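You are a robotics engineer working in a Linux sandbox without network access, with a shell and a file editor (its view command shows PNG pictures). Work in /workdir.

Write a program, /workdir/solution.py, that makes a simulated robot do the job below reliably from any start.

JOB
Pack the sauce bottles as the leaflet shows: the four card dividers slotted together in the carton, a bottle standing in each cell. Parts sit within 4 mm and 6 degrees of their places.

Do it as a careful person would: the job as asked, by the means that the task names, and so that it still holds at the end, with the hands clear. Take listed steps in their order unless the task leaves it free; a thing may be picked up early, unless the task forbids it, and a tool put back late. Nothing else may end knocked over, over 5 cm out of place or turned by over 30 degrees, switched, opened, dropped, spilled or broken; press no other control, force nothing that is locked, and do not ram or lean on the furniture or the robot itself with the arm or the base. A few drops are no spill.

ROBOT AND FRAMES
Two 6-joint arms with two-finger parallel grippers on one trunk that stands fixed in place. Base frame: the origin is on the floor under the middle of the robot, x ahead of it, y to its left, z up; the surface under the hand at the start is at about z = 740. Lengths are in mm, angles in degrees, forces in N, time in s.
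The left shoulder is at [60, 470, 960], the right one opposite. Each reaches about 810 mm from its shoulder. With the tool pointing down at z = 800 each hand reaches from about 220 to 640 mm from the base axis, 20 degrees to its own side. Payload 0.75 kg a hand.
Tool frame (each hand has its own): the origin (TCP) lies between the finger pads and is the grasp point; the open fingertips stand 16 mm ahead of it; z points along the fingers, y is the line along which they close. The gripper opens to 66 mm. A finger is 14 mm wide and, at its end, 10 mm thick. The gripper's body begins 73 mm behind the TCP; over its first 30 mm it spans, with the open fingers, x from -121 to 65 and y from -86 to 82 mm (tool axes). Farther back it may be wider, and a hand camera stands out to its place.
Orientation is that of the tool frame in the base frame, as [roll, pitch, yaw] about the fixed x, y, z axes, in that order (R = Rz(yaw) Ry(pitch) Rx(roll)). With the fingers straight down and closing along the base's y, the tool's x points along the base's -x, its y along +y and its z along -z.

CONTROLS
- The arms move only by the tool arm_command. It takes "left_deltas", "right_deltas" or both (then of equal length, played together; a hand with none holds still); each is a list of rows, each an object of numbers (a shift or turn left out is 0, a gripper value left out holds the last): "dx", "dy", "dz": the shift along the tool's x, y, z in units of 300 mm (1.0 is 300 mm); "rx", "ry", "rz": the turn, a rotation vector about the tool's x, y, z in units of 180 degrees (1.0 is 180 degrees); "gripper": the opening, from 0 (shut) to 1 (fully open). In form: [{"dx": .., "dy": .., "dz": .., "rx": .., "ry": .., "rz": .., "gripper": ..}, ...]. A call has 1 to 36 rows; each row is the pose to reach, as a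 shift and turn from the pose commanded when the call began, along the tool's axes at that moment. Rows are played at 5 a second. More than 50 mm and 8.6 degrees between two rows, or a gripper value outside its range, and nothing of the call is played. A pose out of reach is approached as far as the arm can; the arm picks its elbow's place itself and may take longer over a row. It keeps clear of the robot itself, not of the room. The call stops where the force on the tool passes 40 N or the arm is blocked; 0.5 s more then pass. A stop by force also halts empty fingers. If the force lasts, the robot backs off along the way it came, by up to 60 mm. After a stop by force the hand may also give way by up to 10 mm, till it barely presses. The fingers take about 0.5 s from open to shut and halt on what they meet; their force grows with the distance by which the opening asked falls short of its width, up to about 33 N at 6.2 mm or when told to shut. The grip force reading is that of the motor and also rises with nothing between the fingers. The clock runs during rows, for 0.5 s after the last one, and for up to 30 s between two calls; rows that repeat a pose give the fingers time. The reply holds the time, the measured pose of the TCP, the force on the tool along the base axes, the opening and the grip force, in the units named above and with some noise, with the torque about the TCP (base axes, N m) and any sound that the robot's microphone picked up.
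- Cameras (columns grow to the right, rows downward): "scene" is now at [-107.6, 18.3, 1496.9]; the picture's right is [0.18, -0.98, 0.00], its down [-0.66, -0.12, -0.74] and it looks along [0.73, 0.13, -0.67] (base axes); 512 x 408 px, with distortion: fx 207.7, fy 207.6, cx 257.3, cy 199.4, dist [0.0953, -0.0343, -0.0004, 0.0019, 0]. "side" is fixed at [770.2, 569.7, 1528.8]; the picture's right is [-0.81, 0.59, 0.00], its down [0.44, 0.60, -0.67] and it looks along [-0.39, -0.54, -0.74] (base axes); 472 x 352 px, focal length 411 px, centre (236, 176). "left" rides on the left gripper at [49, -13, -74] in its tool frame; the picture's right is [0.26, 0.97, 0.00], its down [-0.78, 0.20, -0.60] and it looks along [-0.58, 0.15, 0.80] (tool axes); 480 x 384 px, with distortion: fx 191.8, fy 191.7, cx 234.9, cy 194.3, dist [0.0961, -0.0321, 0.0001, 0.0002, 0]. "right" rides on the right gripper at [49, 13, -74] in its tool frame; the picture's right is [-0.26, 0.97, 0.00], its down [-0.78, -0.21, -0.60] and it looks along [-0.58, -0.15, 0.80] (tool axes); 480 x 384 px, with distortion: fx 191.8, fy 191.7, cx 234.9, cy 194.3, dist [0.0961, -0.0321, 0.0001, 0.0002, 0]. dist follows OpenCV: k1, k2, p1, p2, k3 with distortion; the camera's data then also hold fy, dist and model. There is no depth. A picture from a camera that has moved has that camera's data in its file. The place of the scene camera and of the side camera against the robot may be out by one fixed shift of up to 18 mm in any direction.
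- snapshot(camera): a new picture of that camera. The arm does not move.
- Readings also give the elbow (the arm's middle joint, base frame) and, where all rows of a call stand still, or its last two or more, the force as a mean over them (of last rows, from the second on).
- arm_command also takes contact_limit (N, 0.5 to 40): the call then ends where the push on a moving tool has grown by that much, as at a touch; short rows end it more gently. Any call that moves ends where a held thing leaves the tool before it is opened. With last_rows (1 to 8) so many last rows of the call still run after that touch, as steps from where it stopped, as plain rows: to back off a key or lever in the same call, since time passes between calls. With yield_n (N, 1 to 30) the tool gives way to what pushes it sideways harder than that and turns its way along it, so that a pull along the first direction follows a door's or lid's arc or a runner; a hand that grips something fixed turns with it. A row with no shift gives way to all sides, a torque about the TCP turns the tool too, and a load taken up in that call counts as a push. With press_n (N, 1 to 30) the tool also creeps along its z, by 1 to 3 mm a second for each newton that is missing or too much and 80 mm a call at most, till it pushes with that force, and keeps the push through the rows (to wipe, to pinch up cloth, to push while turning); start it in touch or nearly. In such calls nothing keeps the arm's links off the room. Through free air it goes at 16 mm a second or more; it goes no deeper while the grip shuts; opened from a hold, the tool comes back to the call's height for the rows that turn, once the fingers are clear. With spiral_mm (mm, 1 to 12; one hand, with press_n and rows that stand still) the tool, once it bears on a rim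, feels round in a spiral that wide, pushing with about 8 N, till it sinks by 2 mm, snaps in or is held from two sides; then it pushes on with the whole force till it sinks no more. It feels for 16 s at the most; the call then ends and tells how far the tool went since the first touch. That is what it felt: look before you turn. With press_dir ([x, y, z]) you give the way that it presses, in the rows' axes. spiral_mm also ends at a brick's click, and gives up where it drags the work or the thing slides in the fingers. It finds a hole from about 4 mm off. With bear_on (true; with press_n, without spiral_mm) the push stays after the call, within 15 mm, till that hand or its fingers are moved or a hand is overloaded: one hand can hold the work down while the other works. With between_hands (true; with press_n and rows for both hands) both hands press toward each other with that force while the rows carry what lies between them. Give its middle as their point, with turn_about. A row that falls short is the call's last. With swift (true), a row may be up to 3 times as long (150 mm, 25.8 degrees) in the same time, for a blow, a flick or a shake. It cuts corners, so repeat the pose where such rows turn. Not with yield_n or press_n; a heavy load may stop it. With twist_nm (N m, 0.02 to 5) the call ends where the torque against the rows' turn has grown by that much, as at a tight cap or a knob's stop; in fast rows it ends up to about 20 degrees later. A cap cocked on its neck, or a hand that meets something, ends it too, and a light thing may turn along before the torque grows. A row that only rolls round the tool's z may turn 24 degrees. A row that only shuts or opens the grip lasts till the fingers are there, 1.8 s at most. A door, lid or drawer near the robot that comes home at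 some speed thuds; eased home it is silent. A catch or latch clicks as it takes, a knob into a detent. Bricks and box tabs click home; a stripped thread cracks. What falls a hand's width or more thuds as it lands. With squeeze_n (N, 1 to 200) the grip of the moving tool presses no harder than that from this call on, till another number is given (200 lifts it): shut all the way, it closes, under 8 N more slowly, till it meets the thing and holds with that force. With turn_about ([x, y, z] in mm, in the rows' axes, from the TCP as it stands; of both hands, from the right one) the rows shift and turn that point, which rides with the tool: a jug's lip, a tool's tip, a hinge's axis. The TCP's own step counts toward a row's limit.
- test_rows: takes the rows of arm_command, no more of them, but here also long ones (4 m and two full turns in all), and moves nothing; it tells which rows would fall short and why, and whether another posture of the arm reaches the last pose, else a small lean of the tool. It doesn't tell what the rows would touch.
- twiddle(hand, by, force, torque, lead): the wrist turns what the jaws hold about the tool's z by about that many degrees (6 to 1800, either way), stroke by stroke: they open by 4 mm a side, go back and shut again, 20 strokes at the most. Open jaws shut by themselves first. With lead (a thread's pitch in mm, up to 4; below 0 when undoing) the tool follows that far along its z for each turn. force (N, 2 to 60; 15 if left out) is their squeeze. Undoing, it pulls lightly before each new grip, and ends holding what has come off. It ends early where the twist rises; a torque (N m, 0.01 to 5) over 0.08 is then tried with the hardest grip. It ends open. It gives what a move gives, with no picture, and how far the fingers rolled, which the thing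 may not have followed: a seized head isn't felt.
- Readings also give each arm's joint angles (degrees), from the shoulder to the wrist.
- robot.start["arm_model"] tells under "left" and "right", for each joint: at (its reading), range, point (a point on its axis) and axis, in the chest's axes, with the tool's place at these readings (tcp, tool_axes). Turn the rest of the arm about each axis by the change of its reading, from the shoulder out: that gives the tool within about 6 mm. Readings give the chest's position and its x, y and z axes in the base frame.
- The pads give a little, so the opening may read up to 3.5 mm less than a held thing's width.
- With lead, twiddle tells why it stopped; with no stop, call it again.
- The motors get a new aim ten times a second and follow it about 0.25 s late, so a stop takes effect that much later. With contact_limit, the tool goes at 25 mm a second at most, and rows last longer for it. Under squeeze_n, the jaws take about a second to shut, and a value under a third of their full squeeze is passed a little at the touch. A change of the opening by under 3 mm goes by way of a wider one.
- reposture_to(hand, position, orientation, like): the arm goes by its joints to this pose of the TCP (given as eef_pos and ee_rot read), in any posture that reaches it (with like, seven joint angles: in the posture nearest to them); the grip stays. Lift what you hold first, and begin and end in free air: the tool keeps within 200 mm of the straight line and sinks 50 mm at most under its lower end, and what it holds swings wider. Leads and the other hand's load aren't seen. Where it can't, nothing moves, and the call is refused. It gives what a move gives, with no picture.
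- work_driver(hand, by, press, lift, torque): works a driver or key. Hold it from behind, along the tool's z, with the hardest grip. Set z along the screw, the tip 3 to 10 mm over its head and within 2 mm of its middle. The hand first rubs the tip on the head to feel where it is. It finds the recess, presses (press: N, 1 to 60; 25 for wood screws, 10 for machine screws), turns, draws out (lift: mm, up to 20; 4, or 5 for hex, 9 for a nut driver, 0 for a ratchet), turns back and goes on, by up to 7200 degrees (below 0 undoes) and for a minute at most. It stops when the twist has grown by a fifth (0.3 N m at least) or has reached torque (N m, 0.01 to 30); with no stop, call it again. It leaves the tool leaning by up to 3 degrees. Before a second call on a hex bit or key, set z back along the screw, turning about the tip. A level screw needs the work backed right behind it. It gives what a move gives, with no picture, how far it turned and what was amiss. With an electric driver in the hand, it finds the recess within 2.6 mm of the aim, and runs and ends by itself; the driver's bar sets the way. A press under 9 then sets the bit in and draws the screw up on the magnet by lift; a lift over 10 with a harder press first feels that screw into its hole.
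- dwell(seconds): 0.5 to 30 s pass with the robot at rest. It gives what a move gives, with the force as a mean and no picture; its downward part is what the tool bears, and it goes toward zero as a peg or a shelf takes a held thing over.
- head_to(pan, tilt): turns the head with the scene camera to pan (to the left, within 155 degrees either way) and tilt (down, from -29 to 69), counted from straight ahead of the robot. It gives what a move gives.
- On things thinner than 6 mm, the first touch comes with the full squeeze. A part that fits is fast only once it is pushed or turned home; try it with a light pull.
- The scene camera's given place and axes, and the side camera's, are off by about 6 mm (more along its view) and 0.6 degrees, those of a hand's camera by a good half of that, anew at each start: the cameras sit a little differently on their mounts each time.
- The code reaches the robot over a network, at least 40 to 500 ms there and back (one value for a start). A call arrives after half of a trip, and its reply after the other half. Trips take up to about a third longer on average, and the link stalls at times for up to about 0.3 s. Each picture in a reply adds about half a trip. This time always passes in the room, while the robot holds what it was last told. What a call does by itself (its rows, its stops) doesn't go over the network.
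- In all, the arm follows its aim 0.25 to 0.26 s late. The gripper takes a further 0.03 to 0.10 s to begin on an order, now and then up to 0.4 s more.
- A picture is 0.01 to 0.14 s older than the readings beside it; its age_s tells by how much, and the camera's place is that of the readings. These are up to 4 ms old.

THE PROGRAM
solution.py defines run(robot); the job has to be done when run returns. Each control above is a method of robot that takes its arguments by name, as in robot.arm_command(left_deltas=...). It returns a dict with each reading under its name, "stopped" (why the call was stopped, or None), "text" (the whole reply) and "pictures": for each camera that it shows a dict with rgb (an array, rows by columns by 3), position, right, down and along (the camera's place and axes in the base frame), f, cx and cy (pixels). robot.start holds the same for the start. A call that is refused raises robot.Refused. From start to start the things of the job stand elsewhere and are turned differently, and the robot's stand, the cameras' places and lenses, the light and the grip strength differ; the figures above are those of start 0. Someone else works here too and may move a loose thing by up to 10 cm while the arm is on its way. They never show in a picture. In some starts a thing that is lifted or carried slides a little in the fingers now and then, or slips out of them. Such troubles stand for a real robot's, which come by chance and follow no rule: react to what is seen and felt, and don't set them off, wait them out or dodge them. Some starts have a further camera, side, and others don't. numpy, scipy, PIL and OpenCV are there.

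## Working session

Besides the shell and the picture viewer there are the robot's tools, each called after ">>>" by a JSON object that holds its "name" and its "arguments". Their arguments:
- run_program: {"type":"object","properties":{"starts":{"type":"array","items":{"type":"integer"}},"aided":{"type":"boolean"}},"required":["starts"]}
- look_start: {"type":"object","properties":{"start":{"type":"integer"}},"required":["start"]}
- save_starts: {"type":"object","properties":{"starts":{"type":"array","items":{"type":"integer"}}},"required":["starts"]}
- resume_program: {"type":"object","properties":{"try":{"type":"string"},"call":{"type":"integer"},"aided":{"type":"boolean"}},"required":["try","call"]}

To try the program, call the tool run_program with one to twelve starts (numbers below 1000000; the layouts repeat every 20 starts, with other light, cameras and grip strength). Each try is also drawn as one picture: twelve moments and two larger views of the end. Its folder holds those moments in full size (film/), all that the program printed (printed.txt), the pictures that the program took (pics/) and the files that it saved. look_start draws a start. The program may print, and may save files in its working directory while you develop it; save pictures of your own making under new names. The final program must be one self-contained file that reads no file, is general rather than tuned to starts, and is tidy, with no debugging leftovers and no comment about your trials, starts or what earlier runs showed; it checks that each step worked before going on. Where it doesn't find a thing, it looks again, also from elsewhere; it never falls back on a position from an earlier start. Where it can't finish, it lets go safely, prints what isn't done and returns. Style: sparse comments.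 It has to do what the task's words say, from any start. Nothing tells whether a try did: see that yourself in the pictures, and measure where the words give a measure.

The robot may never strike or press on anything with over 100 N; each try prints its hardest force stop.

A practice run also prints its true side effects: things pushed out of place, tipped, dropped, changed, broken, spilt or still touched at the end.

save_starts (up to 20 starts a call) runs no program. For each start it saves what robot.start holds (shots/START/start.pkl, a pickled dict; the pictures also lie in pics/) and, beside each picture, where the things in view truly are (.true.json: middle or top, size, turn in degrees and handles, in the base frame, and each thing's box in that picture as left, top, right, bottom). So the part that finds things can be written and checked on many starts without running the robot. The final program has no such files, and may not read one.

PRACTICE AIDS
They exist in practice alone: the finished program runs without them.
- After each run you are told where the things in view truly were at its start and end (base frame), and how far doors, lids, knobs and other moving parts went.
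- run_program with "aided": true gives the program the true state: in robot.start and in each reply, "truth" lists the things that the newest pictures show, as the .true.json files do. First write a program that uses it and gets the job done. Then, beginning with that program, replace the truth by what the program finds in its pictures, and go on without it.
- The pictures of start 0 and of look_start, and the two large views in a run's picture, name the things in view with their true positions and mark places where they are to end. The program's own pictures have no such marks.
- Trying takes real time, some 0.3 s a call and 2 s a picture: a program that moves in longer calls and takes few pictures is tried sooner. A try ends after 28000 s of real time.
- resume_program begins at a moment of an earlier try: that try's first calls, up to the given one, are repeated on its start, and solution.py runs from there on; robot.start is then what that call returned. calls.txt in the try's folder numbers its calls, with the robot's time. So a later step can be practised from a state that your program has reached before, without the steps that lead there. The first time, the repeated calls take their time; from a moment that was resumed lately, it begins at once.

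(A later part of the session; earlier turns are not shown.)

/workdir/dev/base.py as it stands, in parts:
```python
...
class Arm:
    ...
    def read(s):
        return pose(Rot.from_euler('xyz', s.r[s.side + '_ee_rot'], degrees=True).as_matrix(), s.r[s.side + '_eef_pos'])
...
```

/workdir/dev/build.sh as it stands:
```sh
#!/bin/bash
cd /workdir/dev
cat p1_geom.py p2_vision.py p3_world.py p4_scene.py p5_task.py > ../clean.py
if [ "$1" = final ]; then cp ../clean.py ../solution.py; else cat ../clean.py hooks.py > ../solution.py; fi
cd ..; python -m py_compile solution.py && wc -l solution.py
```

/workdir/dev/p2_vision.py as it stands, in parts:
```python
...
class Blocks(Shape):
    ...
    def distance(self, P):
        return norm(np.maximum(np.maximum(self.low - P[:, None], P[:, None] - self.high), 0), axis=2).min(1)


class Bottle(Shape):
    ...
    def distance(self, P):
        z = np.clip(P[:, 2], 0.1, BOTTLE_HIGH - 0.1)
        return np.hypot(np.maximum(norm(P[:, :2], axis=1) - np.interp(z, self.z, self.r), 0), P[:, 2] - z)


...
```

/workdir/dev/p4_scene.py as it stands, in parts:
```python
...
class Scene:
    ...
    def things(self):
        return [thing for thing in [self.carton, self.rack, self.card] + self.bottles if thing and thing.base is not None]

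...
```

>>> {"name": "run_program", "arguments": {"starts": [6,3], "aided": true}}

```text
start 6: the program ran to its end; ended at 391 s after 269 calls; force stops 0; side effects: none; picture: runs/008_start6/film.png
truly, at the start (base frame, mm): bottle carton middle [417.0, 15.0, 792.0], turned -79.0 degrees; card divider middle [336.0, 201.0, 786.0], turned -82.0 degrees; card divider middle [380.0, 206.0, 786.0], turned -82.0 degrees; card divider middle [425.0, 212.0, 786.0], turned -82.0 degrees; card divider middle [469.0, 218.0, 786.0], turned -82.0 degrees; sauce bottle middle [414.0, -162.0, 788.0], turned 97.0 degrees; sauce bottle middle [391.0, -256.0, 788.0], turned 144.0 degrees; sauce bottle middle [477.0, -340.0, 788.0], turned -92.0 degrees; sauce bottle middle [538.0, -286.0, 788.0], turned -111.0 degrees; sauce bottle middle [330.0, -359.0, 788.0], turned -174.0 degrees; sauce bottle middle [561.0, -134.0, 788.0], turned -96.0 degrees; sauce bottle middle [346.0, -155.0, 788.0], turned -180.0 degrees; sauce bottle middle [280.0, -215.0, 788.0], turned 40.0 degrees; sauce bottle middle [484.0, -191.0, 788.0], turned 40.0 degrees; divider holder middle [402.0, 209.0, 755.0], turned -82.0 degrees; lock lead middle [368.0, 394.0, 743.0]
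truly, at the end (base frame, mm): bottle carton middle [412.0, 16.0, 792.0], turned -78.0 degrees; card divider middle [434.0, 20.0, 784.0], turned -78.0 degrees; card divider middle [389.0, 10.0, 784.0], turned -78.0 degrees; card divider middle [407.0, 38.0, 784.0], turned 12.0 degrees; card divider middle [416.0, -7.0, 784.0], turned 12.0 degrees; sauce bottle middle [446.0, 70.0, 792.0], turned 111.0 degrees; sauce bottle middle [401.0, 60.0, 792.0], turned 169.0 degrees; sauce bottle middle [477.0, -340.0, 788.0], turned -92.0 degrees; sauce bottle middle [358.0, 51.0, 792.0], turned -92.0 degrees; sauce bottle middle [456.0, 25.0, 792.0], turned -144.0 degrees; sauce bottle middle [419.0, -31.0, 792.0], turned -118.0 degrees; sauce bottle middle [411.0, 15.0, 792.0], turned -172.0 degrees; sauce bottle middle [465.0, -19.0, 792.0], turned 0.0 degrees; sauce bottle middle [366.0, 5.0, 792.0], turned 43.0 degrees; divider holder middle [399.0, 209.0, 755.0], turned -83.0 degrees; lock lead middle [368.0, 394.0, 743.0]

start 3: the program ran to its end; ended at 498 s after 287 calls; force stops 0; side effects: none; picture: runs/008_start3/film.png
truly, at the start (base frame, mm): bottle carton middle [443.0, 36.0, 792.0], turned 97.0 degrees; card divider middle [438.0, 271.0, 786.0], turned -102.0 degrees; card divider middle [482.0, 261.0, 786.0], turned -102.0 degrees; card divider middle [526.0, 252.0, 786.0], turned -102.0 degrees; card divider middle [570.0, 242.0, 786.0], turned -102.0 degrees; sauce bottle middle [292.0, -114.0, 788.0], turned 79.0 degrees; sauce bottle middle [473.0, -104.0, 788.0], turned -7.0 degrees; sauce bottle middle [282.0, -36.0, 788.0], turned -19.0 degrees; sauce bottle middle [317.0, 164.0, 788.0], turned -103.0 degrees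; sauce bottle middle [307.0, 98.0, 788.0], turned -174.0 degrees; sauce bottle middle [486.0, -194.0, 788.0], turned -57.0 degrees; sauce bottle middle [356.0, -248.0, 788.0], turned 16.0 degrees; sauce bottle middle [513.0, -269.0, 788.0], turned 124.0 degrees; sauce bottle middle [389.0, -117.0, 788.0], turned 87.0 degrees; divider holder middle [504.0, 256.0, 755.0], turned -102.0 degrees; lock lead middle [368.0, 444.0, 743.0]
truly, at the end (base frame, mm): bottle carton middle [442.0, 38.0, 792.0], turned 96.0 degrees; card divider middle [464.0, 40.0, 784.0], turned -84.0 degrees; card divider middle [418.0, 35.0, 784.0], turned -84.0 degrees; card divider middle [439.0, 61.0, 784.0], turned 6.0 degrees; card divider middle [444.0, 15.0, 784.0], turned 6.0 degrees; sauce bottle middle [492.0, -3.0, 792.0], turned 90.0 degrees; sauce bottle middle [402.0, -12.0, 792.0], turned 65.0 degrees; sauce bottle middle [436.0, 84.0, 792.0], turned -18.0 degrees; sauce bottle middle [481.0, 90.0, 792.0], turned -114.0 degrees; sauce bottle middle [486.0, 45.0, 792.0], turned -162.0 degrees; sauce bottle middle [395.0, 31.0, 792.0], turned -54.0 degrees; sauce bottle middle [446.0, -8.0, 792.0], turned 49.0 degrees; sauce bottle middle [388.0, 79.0, 792.0], turned 139.0 degrees; sauce bottle middle [440.0, 38.0, 792.0], turned 93.0 degrees; lock lead middle [368.0, 444.0, 743.0]; lock lead middle [368.0, 540.0, 743.0]
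[287] done
```

```bash
cd /workdir; tail -30 runs/008_start6/dev.txt | cut -c1-140; cat runs/008_start6/printed.txt | tail; ls runs/008_start6 | tail -5; grep -c . runs/008_start3/dev.txt
```

```text
     carton   [406.  21. 740.] sc 0.83 n 647 d [ 0.2 -1.6 -0.1 -0.2 -0.  -0.1]
     bottle   [361.  12. 866.] sc 0.76 n  97 d [ 0.4  0.2  0.1  0.   0.2 -0. ]
 [261] r go [362.  10. 836.] miss [ 0.  -0.4 -1.8] 0.4deg gap 20.8 F [ 7. 13. -1.]
 [262] view right
     carton   [407.  20. 740.] sc 0.78 n 556 d [-0.1 -0.5 -0.2 -0.   0.   0. ]
     bottle   [362.  10. 835.] sc 0.74 n  84 d [-0.  -0.1 -0.  -0.1  0.  -0. ]
 [263] r go [362.  10. 816.] miss [-2.3 -0.4 -0.6] 0.2deg gap 20.8 F [-0.  1.  2.]
 [264] r go [362.  10. 779.] miss [-2.2  0.6  1.2] 0.5deg gap 20.8 F [0. 0. 2.]
 [265] r go [362.  10. 756.] miss [-1.  -0.4  0.9] 0.3deg gap 20.8 F [1. 2. 2.]
 [266] r go [362.  10. 746.] miss [-1.1 -0.3 -0.1] 0.3deg gap 20.8 F [-1. -1.  1.]
 [267] r grip 27 gap 26.7
 [268] r go [361.   9. 891.] miss [ 0.7 -1.   0.1] 0.4deg gap 26.7 F [-0.  1. -4.]
 [269] view right
     carton   [407.  20. 740.] sc 0.82 n 611 d [0.4 0.1 0.  0.1 0.2 0.4]
     bottle   [362.   9. 744.] sc 0.83 n  88 d [-1.   0.3  0.8  0.6 -0.8 -0. ]
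== take_bottle ['right', array([ 475., -335.,  740.]), 16] t=391
                                   ~^^^^^^^^^^^^^^
  File "solution.py", line 1482, in _
    r = old(s, *a)
  File "solution.py", line 1249, in take_bottle
    turn = self.stance(arm, bottle.at, bottle_grip(lean), 50, 42, bottle)
  File "solution.py", line 1244, in stance
    return max(turns, key=lambda turn: min(self.scene.clearance(facing(arm, p, turn) @ grip, opening, but), 7) - 0.02 * abs(turn))
  File "solution.py", line 1244, in <lambda>
    return max(turns, key=lambda turn: min(self.scene.clearance(facing(arm, p, turn) @ grip, opening, but), 7) - 0.02 * abs(turn))
                                           ~~~~~~~~~~~~~~~~~~~~^^^^^^^^^^^^^^^^^^^^^^^^^^^^^^^^^^^^^^^^^^^
  File "solution.py", line 880, in clearance
    return min(thing.distance(P).min() for thing in self.things() if thing is not but and norm(thing.at - T[:3, 3]) < 280)
ValueError: min() iterable argument is empty

o262_right.jpg
o269_right.jpg
pics
printed.txt
solution.py
467
```

```bash
cd /workdir; python - <<'E'
p='/workdir/dev/p4_scene.py'; s=open(p).read()
s=s.replace("        return min(thing.distance(P).min() for thing in self.things() if thing is not but and norm(thing.at - T[:3, 3]) < 280)",
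"        near = [thing for thing in self.things() if thing is not but and norm(thing.at - T[:3, 3]) < 280]\n        return min([thing.distance(P).min() for thing in near], default=100.0)")
open(p,'w').write(s)
E
dev/build.sh; grep -v "^     \|view" runs/008_start3/dev.txt | sed -n '1,400p' | awk '/put_card/{c++} c>=3' | head -75 | cut -c1-110
```

```text
1492 solution.py
== put_card [] t=108
 [62] l go [440.  72. 866.] miss [ 0.2 -1.   1. ] 0.3deg gap 2.1 F [-6. 10. -2.]
 [65] l go [440.  72. 834.] miss [-0.9 -0.4 -0.5] 0.4deg gap 2.1 F [ 1. -2.  3.]
 [68] l go [440.  72. 834.] miss [-0.2 -0.2  0.3] 0.5deg gap 2.1 F [-3.  6. -0.]
 [69] l go [440.  72. 817.] miss [-0.7 -0.8  0.2] 0.3deg gap 2.1 F [ 2. -1.  3.]
 [70] l go [440.  72. 796.] miss [-1.4 -0.6 -0. ] 0.4deg gap 2.1 F [ 1. -2.  2.]
 [71] l go [440.  72. 777.] miss [-1.  -1.1  0.1] 0.4deg gap 2.1 F [ 1. -2.  3.]
 [72] l go [440.  72. 756.] miss [-1.3 -1.1  0. ] 0.4deg gap 2.1 F [ 1. -0.  2.]
 [73] l go [440.  72. 745.] miss [-1.3 -1.6  0.8] 0.5deg gap 2.1 F [ 1. -1.  4.]
 [74] l grip 12 gap 12.0
 [75] l go [440.  71. 875.] miss [-0.2  0.3 -0.9] 0.3deg gap 12.0 F [ 0.  0. -4.]
   trail [[0.26, 0.38, 0.48, -0.01, 0.25, 0.26], [-0.27, -0.25, -0.3, -0.16, -0.09, -0.28]]
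== take_card [] t=132
 [77] l go [564. 253. 877.] miss [0.1 0.6 0.4] 0.3deg gap 27.5 F [-13.   3.  -1.]
 [79] l go [563. 254. 844.] miss [1.1 1.  0.2] 0.4deg gap 27.5 F [ 2. -1.  4.]
 [81] l go [564. 253. 816.] miss [0.  0.9 0.3] 0.3deg gap 27.5 F [ 2. -1.  3.]
 [82] l grip 0 gap 1.9
 [83] l go [564. 253. 782.] miss [ 1.2  0.5 -0.3] 0.3deg gap 1.9 F [-1.  0. -5.]
 [84] l go [565. 254. 867.] miss [0.9 0.9 0.4] 0.2deg gap 1.9 F [ 0.  1. -4.]
== put_card [] t=148
 [85] l go [445.  26. 866.] miss [-0.3 -0.4 -0.3] 0.5deg gap 1.9 F [-10.  14.  -3.]
 [88] l go [445.  26. 834.] miss [-0.3  0.2 -2.6] 0.1deg gap 1.9 F [ 2. -2.  3.]
 [91] l go [445.  26. 834.] miss [ 0.6 -0.9  2.1] 0.5deg gap 1.9 F [ 5. -6. -2.]
 [92] l go [445.  26. 817.] miss [-0.8  0.6 -2.1] 0.2deg gap 1.9 F [ 2. -2.  3.]
 [93] l go [445.  26. 796.] miss [-1.1  0.3 -1.6] 0.2deg gap 1.9 F [ 2. -0.  2.]
 [94] l go [445.  26. 777.] miss [-1.2  0.3 -2.1] 0.3deg gap 1.9 F [ 1. -1.  3.]
 [95] l go [445.  26. 756.] miss [-1.1  0.2 -1.9] 0.4deg gap 1.9 F [ 1. -1.  4.]
 [96] l go [445.  26. 745.] miss [-1.4  0.5 -0.4] 0.4deg gap 1.9 F [-2.  4.  6.]
 [97] l grip 12 gap 11.6
 [98] l go [445.  26. 872.] miss [-1.3 -1.3 -0.9] 0.5deg gap 11.6 F [-0.  0. -4.]
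   trail [[0.25, 0.41, 0.46, 0.04, 0.14, 0.27], [-0.29, -0.47, -0.23, -0.2, -0.1, -0.17]]
== take_bottle ['left', array([315., 176., 740.]), 16] t=171
 [100] r go [ 280. -380. 1082.] miss [ 0.6 -0.7 -1. ] 0.3deg gap 66.2 F [-5. -1. -5.]
 [101] l go [444.  24. 878.] miss [-0.2  0.1 -0.5] 0.1deg gap 11.6 F [-0. -0. -5.]
 [102] l go [315. 176. 891.] miss [-0.2 -1.3  0.6] 0.4deg gap 41.9 F [ 3. -7. -1.]
  mount left 3 [-2.55  2.24  0.28 -0.1  -0.23  0.11]
 [104] l go [314. 175. 859.] miss [-1.1  0.6 -1.1] 0.3deg gap 41.9 F [ 2. -1.  3.]
 [106] l go [314. 175. 831.] miss [-0.6  1.7 -1.4] 0.4deg gap 41.9 F [ 1. -1.  3.]
 [107] l go [314. 175. 831.] miss [ 0.1 -1.   0.8] 0.3deg gap 41.9 F [-0.  1. -4.]
 [108] l grip 0 gap 20.7
 [109] l go [313. 176. 778.] miss [-0.3 -0.2 -0.4] 0.2deg gap 20.7 F [-2.  0. -6.]
 [110] l go [312. 176. 867.] miss [0.  0.5 0.7] 0.2deg gap 20.7 F [ 0. -1. -5.]
== put_bottle ['left'] t=190
 [111] l go [482. 101. 866.] miss [-2.5 -1.1 -2. ] 0.2deg gap 20.7 F [-12.   8.  -4.]
 [113] l go [482. 101. 836.] miss [-1.9  0.1 -2. ] 0.4deg gap 20.7 F [ 1. -2.  2.]
 [115] l go [482. 101. 836.] miss [-0.2  0.1 -2. ] 0.2deg gap 20.7 F [10. -9. -1.]
 [116] l go [482. 101. 816.] miss [-1.   0.5 -1.7] 0.5deg gap 20.7 F [ 1. -2.  2.]
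 [117] l go [482. 101. 779.] miss [ 0.2  2.7 -1. ] 0.5deg gap 20.7 F [ 2. -1.  3.]
 [118] l go [482. 101. 756.] miss [-0.6  1.3 -1.1] 0.3deg gap 20.7 F [ 0. -1.  1.]
 [119] l go [482. 101. 746.] miss [-1.3  1.1 -0.7] 0.2deg gap 20.7 F [ 2. -0.  2.]
 [120] l grip 27 gap 27.0
 [121] l go [480. 101. 890.] miss [0.6 0.3 1.1] 0.3deg gap 27.0 F [-0.  1. -4.]
== take_bottle ['left', array([306., 109., 740.]), 16] t=208
 [123] l go [306. 109. 891.] miss [-0.6 -0.7  0.8] 0.3deg gap 41.7 F [ 6. -6. -1.]
 [125] l go [306. 108. 859.] miss [-1.2  0.6 -0.7] 0.5deg gap 41.7 F [ 0. -2.  3.]
 [127] l go [306. 108. 831.] miss [ 0.1 -0.1 -1.3] 0.3deg gap 41.7 F [ 0. -2.  4.]
 [128] l grip 0 gap 21.0
 [129] l go [306. 108. 782.] miss [-0.2 -0.3 -0. ] 0.3deg gap 21.0 F [ 1.  1. -6.]
 [130] l go [306. 108. 867.] miss [-0.1 -0.6 -0.2] 0.1deg gap 21.0 F [-0.  0. -6.]
== put_bottle ['left'] t=222
 [131] l go [487.  55. 866.] miss [-1.2 -0.3 -1.4] 0.3deg gap 21.0 F [-12.  11.  -4.]
 [133] l go [487.  55. 836.] miss [ 0.1  1.  -1.9] 0.3deg gap 21.0 F [ 12. -14.  -0.]
 [135] l go [487.  55. 816.] miss [-0.6  0.2 -1.5] 0.2deg gap 21.0 F [ 2. -1.  2.]
 [136] l go [487.  55. 779.] miss [-1.5  0.7 -1.5] 0.4deg gap 21.0 F [ 3. -1.  3.]
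 [137] l go [487.  55. 756.] miss [-0.7  0.8 -2.7] 0.3deg gap 21.0 F [ 1. -1.  1.]
 [138] l go [487.  55. 746.] miss [-1.   2.1 -1.4] 0.4deg gap 21.0 F [-5.  6.  3.]
 [139] l grip 27 gap 26.5
 [140] l go [486.  55. 889.] miss [ 0.6 -0.3  0.3] 0.1deg gap 26.9 F [ 0.  0. -5.]
== take_bottle ['right', array([ 293., -106.,  740.]), 22] t=238
 [142] l go [ 280.  380. 1082.] miss [-0.1 -0.5  0.8] 0.4deg gap 26.9 F [ 4. -3.  2.]
 [143] r go [ 293. -106.  891.] miss [ 0.1 -1.8 -0.8] 0.5deg gap 41.6 F [-4. -5.  0.]
 [145] r go [ 292. -106.  859.] miss [-0.5  0.2 -0.3] 0.2deg gap 41.6 F [-0.  2.  4.]
 [147] r go [ 293. -107.  831.] miss [ 0.2  0.6 -0.5] 0.2deg gap 41.6 F [1. 2. 3.]
 [148] r grip 0 gap 20.9
 [149] r go [ 292. -107.  781.] miss [-1.4 -1.5 -1.5] 0.1deg gap 20.9 F [ 0. -0. -7.]
```

View /workdir/runs/008_start3/film.png

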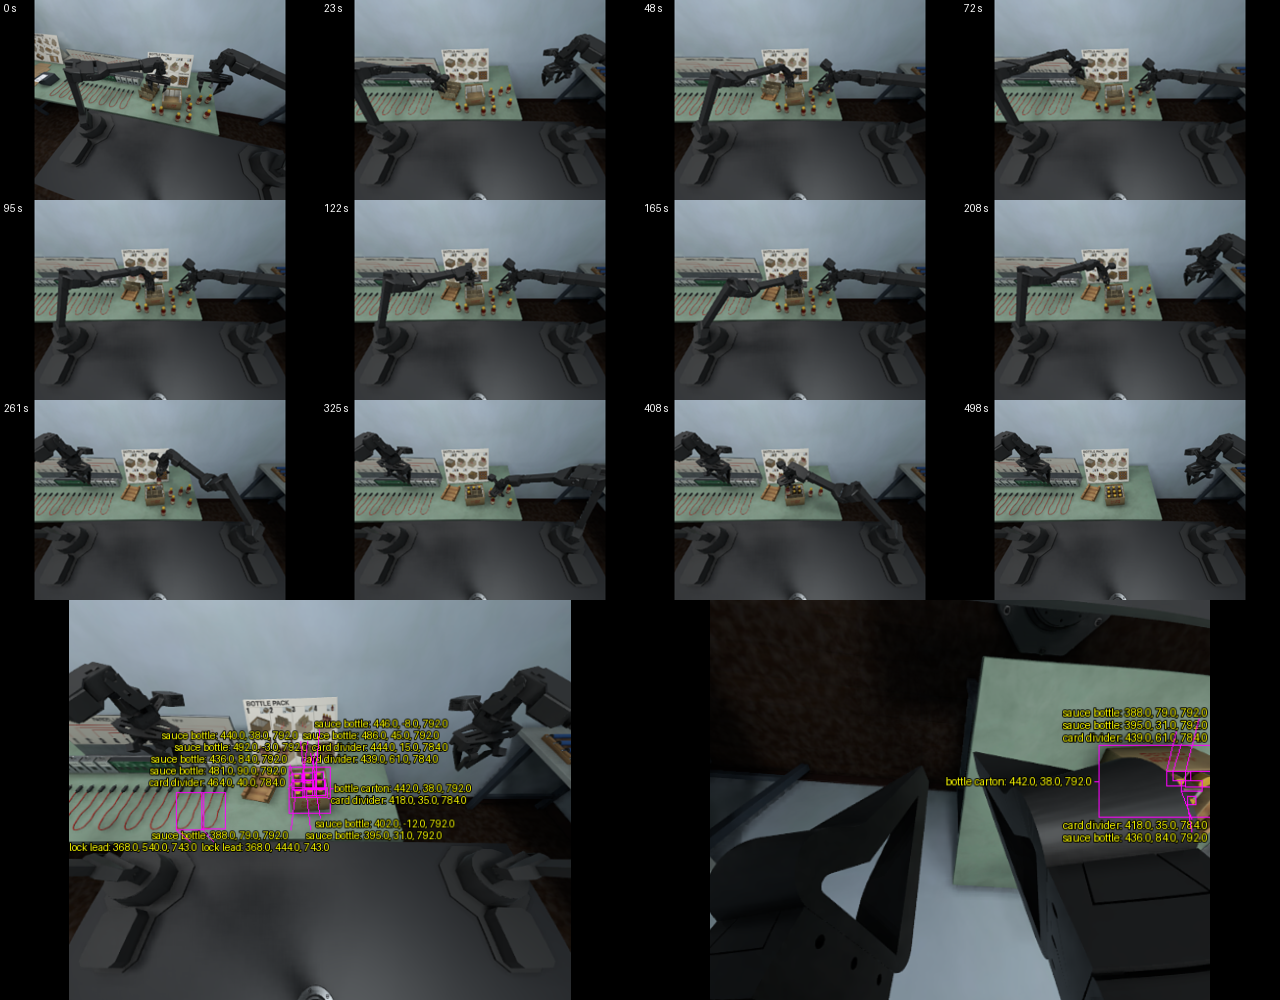

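```bash
cd /workdir; df -h . | tail -1; du -sh runs/008_start3
```

```text
/dev/vda        252G  1.9G   80G   3% /
72M	runs/008_start3
```

>>> {"name": "run_program", "arguments": {"starts": [0,1,2,4,5,7,8,9], "aided": true}}

```text
start 0: the program ran to its end; ended at 510 s after 318 calls; force stops 0; side effects: none; picture: runs/009_start0/film.png
truly, at the start (base frame, mm): 
truly, at the end (base frame, mm): bottle carton middle [459.0, 104.0, 792.0], turned -167.0 degrees; card divider middle [481.0, 110.0, 784.0], turned -77.0 degrees; card divider middle [436.0, 99.0, 784.0], turned -77.0 degrees; card divider middle [454.0, 127.0, 784.0], turned 13.0 degrees; card divider middle [464.0, 82.0, 784.0], turned 13.0 degrees; sauce bottle middle [493.0, 159.0, 792.0], turned -29.0 degrees; sauce bottle middle [459.0, 105.0, 792.0], turned 61.0 degrees; sauce bottle middle [448.0, 149.0, 792.0], turned 94.0 degrees; sauce bottle middle [405.0, 138.0, 792.0], turned 169.0 degrees; sauce bottle middle [424.0, 50.0, 792.0], turned 79.0 degrees; sauce bottle middle [414.0, 95.0, 792.0], turned 30.0 degrees; sauce bottle middle [502.0, 115.0, 792.0], turned 112.0 degrees; sauce bottle middle [468.0, 60.0, 792.0], turned -94.0 degrees; sauce bottle middle [513.0, 71.0, 792.0], turned -175.0 degrees; lock lead middle [368.0, 494.0, 743.0]; divider holder middle [471.0, 331.0, 755.0], turned -115.0 degrees
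[318] done

start 1: the program ran to its end; ended at 430 s after 314 calls; force stops 0; side effects: none; picture: runs/009_start1/film.png
truly, at the start (base frame, mm): 
truly, at the end (base frame, mm): bottle carton middle [441.0, 63.0, 792.0], turned -179.0 degrees; card divider middle [464.0, 63.0, 784.0], turned -89.0 degrees; card divider middle [417.0, 62.0, 784.0], turned -89.0 degrees; card divider middle [440.0, 85.0, 784.0], turned 1.0 degrees; card divider middle [441.0, 40.0, 784.0], turned 1.0 degrees; sauce bottle middle [394.0, 107.0, 792.0], turned 126.0 degrees; sauce bottle middle [440.0, 62.0, 792.0], turned -87.0 degrees; sauce bottle middle [438.0, 110.0, 792.0], turned -76.0 degrees; sauce bottle middle [485.0, 110.0, 792.0], turned 1.0 degrees; sauce bottle middle [394.0, 61.0, 792.0], turned 115.0 degrees; sauce bottle middle [486.0, 66.0, 792.0], turned 95.0 degrees; sauce bottle middle [440.0, 16.0, 792.0], turned -95.0 degrees; sauce bottle middle [485.0, 20.0, 792.0], turned -57.0 degrees; sauce bottle middle [396.0, 15.0, 792.0], turned -56.0 degrees; lock lead middle [368.0, 494.0, 743.0]; divider holder middle [434.0, 322.0, 755.0], turned -74.0 degrees
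[161] Looking again: the carton isn't where it was.
[314] done

start 2: the program ran to its end; ended at 496 s after 335 calls; force stops 0; side effects: none; picture: runs/009_start2/film.png
truly, at the start (base frame, mm): bottle carton middle [524.0, 9.0, 792.0], turned 88.0 degrees; card divider middle [428.0, 239.0, 786.0], turned -104.0 degrees; card divider middle [472.0, 228.0, 786.0], turned -104.0 degrees; card divider middle [516.0, 217.0, 786.0], turned -104.0 degrees; card divider middle [560.0, 206.0, 786.0], turned -104.0 degrees; sauce bottle middle [479.0, -213.0, 788.0], turned -158.0 degrees; sauce bottle middle [460.0, -297.0, 788.0], turned 97.0 degrees; sauce bottle middle [378.0, -285.0, 788.0], turned 15.0 degrees; sauce bottle middle [364.0, -194.0, 788.0], turned 161.0 degrees; sauce bottle middle [708.0, -320.0, 788.0], turned 174.0 degrees; sauce bottle middle [478.0, -135.0, 788.0], turned 114.0 degrees; sauce bottle middle [315.0, -296.0, 788.0], turned 170.0 degrees; sauce bottle middle [396.0, -104.0, 788.0], turned -169.0 degrees; sauce bottle middle [569.0, -308.0, 788.0], turned -15.0 degrees; divider holder middle [494.0, 222.0, 755.0], turned -104.0 degrees
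truly, at the end (base frame, mm): bottle carton middle [493.0, 27.0, 792.0], turned 88.0 degrees; card divider middle [517.0, 26.0, 784.0], turned -92.0 degrees; card divider middle [470.0, 28.0, 784.0], turned -92.0 degrees; card divider middle [494.0, 50.0, 784.0], turned -2.0 degrees; card divider middle [493.0, 4.0, 784.0], turned -2.0 degrees; sauce bottle middle [491.0, 28.0, 792.0], turned -141.0 degrees; sauce bottle middle [537.0, -18.0, 792.0], turned 137.0 degrees; sauce bottle middle [496.0, 72.0, 792.0], turned 37.0 degrees; sauce bottle middle [447.0, 28.0, 792.0], turned 152.0 degrees; sauce bottle middle [449.0, 73.0, 792.0], turned -145.0 degrees; sauce bottle middle [540.0, 26.0, 792.0], turned 120.0 degrees; sauce bottle middle [494.0, -17.0, 792.0], turned -158.0 degrees; sauce bottle middle [540.0, 72.0, 792.0], turned 171.0 degrees; sauce bottle middle [448.0, -18.0, 792.0], turned 58.0 degrees; lock lead middle [418.0, 394.0, 743.0]; lock lead middle [418.0, 490.0, 743.0]
[335] done

start 4: the program ran to its end; ended at 420 s after 287 calls; force stops 0; side effects: none; picture: runs/009_start4/film.png
truly, at the start (base frame, mm): 
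truly, at the end (base frame, mm): bottle carton middle [367.0, -29.0, 792.0], turned -83.0 degrees; card divider middle [390.0, -26.0, 784.0], turned -83.0 degrees; card divider middle [344.0, -31.0, 784.0], turned -84.0 degrees; card divider middle [365.0, -6.0, 784.0], turned 6.0 degrees; card divider middle [370.0, -51.0, 784.0], turned 7.0 degrees; sauce bottle middle [317.0, 13.0, 792.0], turned -21.0 degrees; sauce bottle middle [326.0, -79.0, 792.0], turned -76.0 degrees; sauce bottle middle [362.0, 19.0, 792.0], turned -56.0 degrees; sauce bottle middle [372.0, -74.0, 792.0], turned 175.0 degrees; sauce bottle middle [420.0, -68.0, 792.0], turned 139.0 degrees; sauce bottle middle [368.0, -26.0, 792.0], turned 19.0 degrees; sauce bottle middle [409.0, 24.0, 792.0], turned -149.0 degrees; sauce bottle middle [322.0, -33.0, 792.0], turned 0.0 degrees; sauce bottle middle [412.0, -21.0, 792.0], turned -107.0 degrees; lock lead middle [368.0, 344.0, 743.0]; lock lead middle [368.0, 440.0, 743.0]
[287] done

start 5: the program ran to its end; ended at 418 s after 294 calls; force stops 0; side effects: none; picture: runs/009_start5/film.png
truly, at the start (base frame, mm): 
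truly, at the end (base frame, mm): bottle carton middle [430.0, 128.0, 792.0], turned -83.0 degrees; card divider middle [453.0, 130.0, 784.0], turned -83.0 degrees; card divider middle [408.0, 125.0, 784.0], turned -83.0 degrees; card divider middle [428.0, 150.0, 784.0], turned 7.0 degrees; card divider middle [433.0, 104.0, 784.0], turned 7.0 degrees; sauce bottle middle [482.0, 89.0, 792.0], turned -88.0 degrees; sauce bottle middle [430.0, 128.0, 792.0], turned -105.0 degrees; sauce bottle middle [424.0, 173.0, 792.0], turned 76.0 degrees; sauce bottle middle [477.0, 133.0, 792.0], turned 97.0 degrees; sauce bottle middle [390.0, 76.0, 792.0], turned 34.0 degrees; sauce bottle middle [436.0, 81.0, 792.0], turned 151.0 degrees; sauce bottle middle [384.0, 121.0, 792.0], turned 77.0 degrees; sauce bottle middle [381.0, 168.0, 792.0], turned 109.0 degrees; sauce bottle middle [471.0, 179.0, 792.0], turned -34.0 degrees; lock lead middle [368.0, 544.0, 743.0]; divider holder middle [495.0, 336.0, 755.0], turned -106.0 degrees
[294] done

start 7: the program ran to its end; ended at 407 s after 291 calls; force stops 0; side effects: none; picture: runs/009_start7/film.png
truly, at the start (base frame, mm): bottle carton middle [461.0, 49.0, 792.0], turned -90.0 degrees; card divider middle [377.0, 216.0, 786.0], turned -65.0 degrees; card divider middle [418.0, 235.0, 786.0], turned -65.0 degrees; card divider middle [459.0, 254.0, 786.0], turned -65.0 degrees; card divider middle [500.0, 272.0, 786.0], turned -65.0 degrees; sauce bottle middle [304.0, -98.0, 788.0], turned -155.0 degrees; sauce bottle middle [346.0, -265.0, 788.0], turned -116.0 degrees; sauce bottle middle [492.0, -229.0, 788.0], turned 95.0 degrees; sauce bottle middle [284.0, -24.0, 788.0], turned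 2.0 degrees; sauce bottle middle [552.0, -114.0, 788.0], turned 164.0 degrees; sauce bottle middle [298.0, -200.0, 788.0], turned 18.0 degrees; sauce bottle middle [303.0, 53.0, 788.0], turned -168.0 degrees; sauce bottle middle [578.0, 79.0, 788.0], turned -8.0 degrees; sauce bottle middle [420.0, -141.0, 788.0], turned -21.0 degrees; divider holder middle [438.0, 244.0, 755.0], turned -65.0 degrees; lock lead middle [368.0, 444.0, 743.0]
truly, at the end (base frame, mm): bottle carton middle [453.0, 43.0, 792.0], turned -90.0 degrees; card divider middle [476.0, 43.0, 784.0], turned -90.0 degrees; card divider middle [430.0, 42.0, 784.0], turned -90.0 degrees; card divider middle [453.0, 66.0, 784.0], turned 1.0 degrees; card divider middle [453.0, 20.0, 784.0], turned 1.0 degrees; sauce bottle middle [451.0, 89.0, 792.0], turned -151.0 degrees; sauce bottle middle [451.0, -4.0, 792.0], turned -82.0 degrees; sauce bottle middle [451.0, 43.0, 792.0], turned 119.0 degrees; sauce bottle middle [496.0, 43.0, 792.0], turned 25.0 degrees; sauce bottle middle [406.0, -2.0, 792.0], turned -138.0 degrees; sauce bottle middle [405.0, 43.0, 792.0], turned 5.0 degrees; sauce bottle middle [500.0, 87.0, 792.0], turned -167.0 degrees; sauce bottle middle [405.0, 87.0, 792.0], turned 42.0 degrees; sauce bottle middle [497.0, -2.0, 792.0], turned 3.0 degrees; lock lead middle [368.0, 444.0, 743.0]; lock lead middle [368.0, 540.0, 743.0]
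[291] done

start 8: the program ran to its end; ended at 420 s after 303 calls; force stops 0; side effects: none; picture: runs/009_start8/film.png
truly, at the start (base frame, mm): bottle carton middle [477.0, 13.0, 792.0], turned 89.0 degrees; card divider middle [287.0, 209.0, 786.0], turned -84.0 degrees; card divider middle [331.0, 214.0, 786.0], turned -84.0 degrees; card divider middle [376.0, 219.0, 786.0], turned -84.0 degrees; card divider middle [421.0, 224.0, 786.0], turned -84.0 degrees; sauce bottle middle [440.0, -124.0, 788.0], turned 161.0 degrees; sauce bottle middle [340.0, -197.0, 788.0], turned -172.0 degrees; sauce bottle middle [349.0, -45.0, 788.0], turned -2.0 degrees; sauce bottle middle [639.0, -312.0, 788.0], turned -93.0 degrees; sauce bottle middle [299.0, 23.0, 788.0], turned 165.0 degrees; sauce bottle middle [559.0, -144.0, 788.0], turned 149.0 degrees; sauce bottle middle [542.0, -235.0, 788.0], turned -6.0 degrees; sauce bottle middle [367.0, -290.0, 788.0], turned 143.0 degrees; sauce bottle middle [290.0, -103.0, 788.0], turned -105.0 degrees; divider holder middle [354.0, 216.0, 755.0], turned -84.0 degrees; lock lead middle [368.0, 394.0, 743.0]
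truly, at the end (base frame, mm): bottle carton middle [477.0, 13.0, 792.0], turned 89.0 degrees; card divider middle [500.0, 12.0, 784.0], turned -91.0 degrees; card divider middle [453.0, 13.0, 784.0], turned -91.0 degrees; card divider middle [477.0, 36.0, 784.0], turned -1.0 degrees; card divider middle [476.0, -11.0, 784.0], turned -1.0 degrees; sauce bottle middle [477.0, -35.0, 792.0], turned -175.0 degrees; sauce bottle middle [478.0, 13.0, 792.0], turned -168.0 degrees; sauce bottle middle [525.0, 58.0, 792.0], turned -3.0 degrees; sauce bottle middle [431.0, 14.0, 792.0], turned -96.0 degrees; sauce bottle middle [477.0, 59.0, 792.0], turned 163.0 degrees; sauce bottle middle [430.0, -33.0, 792.0], turned -154.0 degrees; sauce bottle middle [431.0, 60.0, 792.0], turned 23.0 degrees; sauce bottle middle [524.0, -33.0, 792.0], turned 176.0 degrees; sauce bottle middle [525.0, 12.0, 792.0], turned -119.0 degrees; lock lead middle [368.0, 394.0, 743.0]; lock lead middle [368.0, 490.0, 743.0]
[303] done

start 9: the program ran to its end; ended at 516 s after 304 calls; force stops 0; side effects: none; picture: runs/009_start9/film.png
truly, at the start (base frame, mm): bottle carton middle [412.0, 97.0, 792.0], turned -92.0 degrees; card divider middle [422.0, 336.0, 786.0], turned -99.0 degrees; card divider middle [467.0, 329.0, 786.0], turned -99.0 degrees; card divider middle [511.0, 322.0, 786.0], turned -99.0 degrees; card divider middle [556.0, 315.0, 786.0], turned -99.0 degrees; sauce bottle middle [587.0, -191.0, 788.0], turned -98.0 degrees; sauce bottle middle [364.0, -212.0, 788.0], turned 147.0 degrees; sauce bottle middle [487.0, -237.0, 788.0], turned 22.0 degrees; sauce bottle middle [313.0, -149.0, 788.0], turned -92.0 degrees; sauce bottle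 middle [286.0, 61.0, 788.0], turned 68.0 degrees; sauce bottle middle [445.0, -72.0, 788.0], turned -167.0 degrees; sauce bottle middle [576.0, -61.0, 788.0], turned -16.0 degrees; sauce bottle middle [511.0, -81.0, 788.0], turned -136.0 degrees; sauce bottle middle [567.0, 90.0, 788.0], turned 121.0 degrees; divider holder middle [489.0, 325.0, 755.0], turned -99.0 degrees; barrel plug middle [484.0, 471.0, 746.0], turned -90.0 degrees
truly, at the end (base frame, mm): bottle carton middle [416.0, 97.0, 792.0], turned -90.0 degrees; card divider middle [439.0, 98.0, 784.0], turned -90.0 degrees; card divider middle [393.0, 97.0, 784.0], turned -90.0 degrees; card divider middle [416.0, 121.0, 784.0], turned 0.0 degrees; card divider middle [416.0, 75.0, 784.0], turned 0.0 degrees; sauce bottle middle [371.0, 51.0, 792.0], turned -26.0 degrees; sauce bottle middle [418.0, 50.0, 792.0], turned -178.0 degrees; sauce bottle middle [416.0, 96.0, 792.0], turned 51.0 degrees; sauce bottle middle [370.0, 145.0, 792.0], turned -11.0 degrees; sauce bottle middle [463.0, 144.0, 792.0], turned 49.0 degrees; sauce bottle middle [416.0, 144.0, 792.0], turned -175.0 degrees; sauce bottle middle [371.0, 97.0, 792.0], turned 7.0 degrees; sauce bottle middle [461.0, 54.0, 792.0], turned -104.0 degrees; sauce bottle middle [462.0, 98.0, 792.0], turned 116.0 degrees; lock lead middle [368.0, 494.0, 743.0]; divider holder middle [485.0, 326.0, 755.0], turned -99.0 degrees
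[304] done
```

```bash
cd /workdir && ls dev runs | head -100 && wc -l dev/p*.py
```

```text
dev:
base.py
build.sh
dbg.py
e1.py
e2.py
e3.py
g.py
hooks.py
lagdata.py
layouts.json
lib.py
p1_geom.py
p2_vision.py
p3_world.py
p4_scene.py
p5_task.py
show.py
t1.py
t10.py
t11.py
t12.py
t2.py
t3.py
t4.py
t5.py
t6.py
t7.py
t8.py
t9.py
tr.py
vis0.py

runs:
001_start0
003_start6
004_start6
005_start6
006_start6
007_start6
008_start3
008_start6
009_start0
009_start1
009_start2
009_start4
009_start5
009_start7
009_start8
009_start9
  165 dev/p1_geom.py
  371 dev/p2_vision.py
  303 dev/p3_world.py
  143 dev/p4_scene.py
  432 dev/p5_task.py
 1414 total
```

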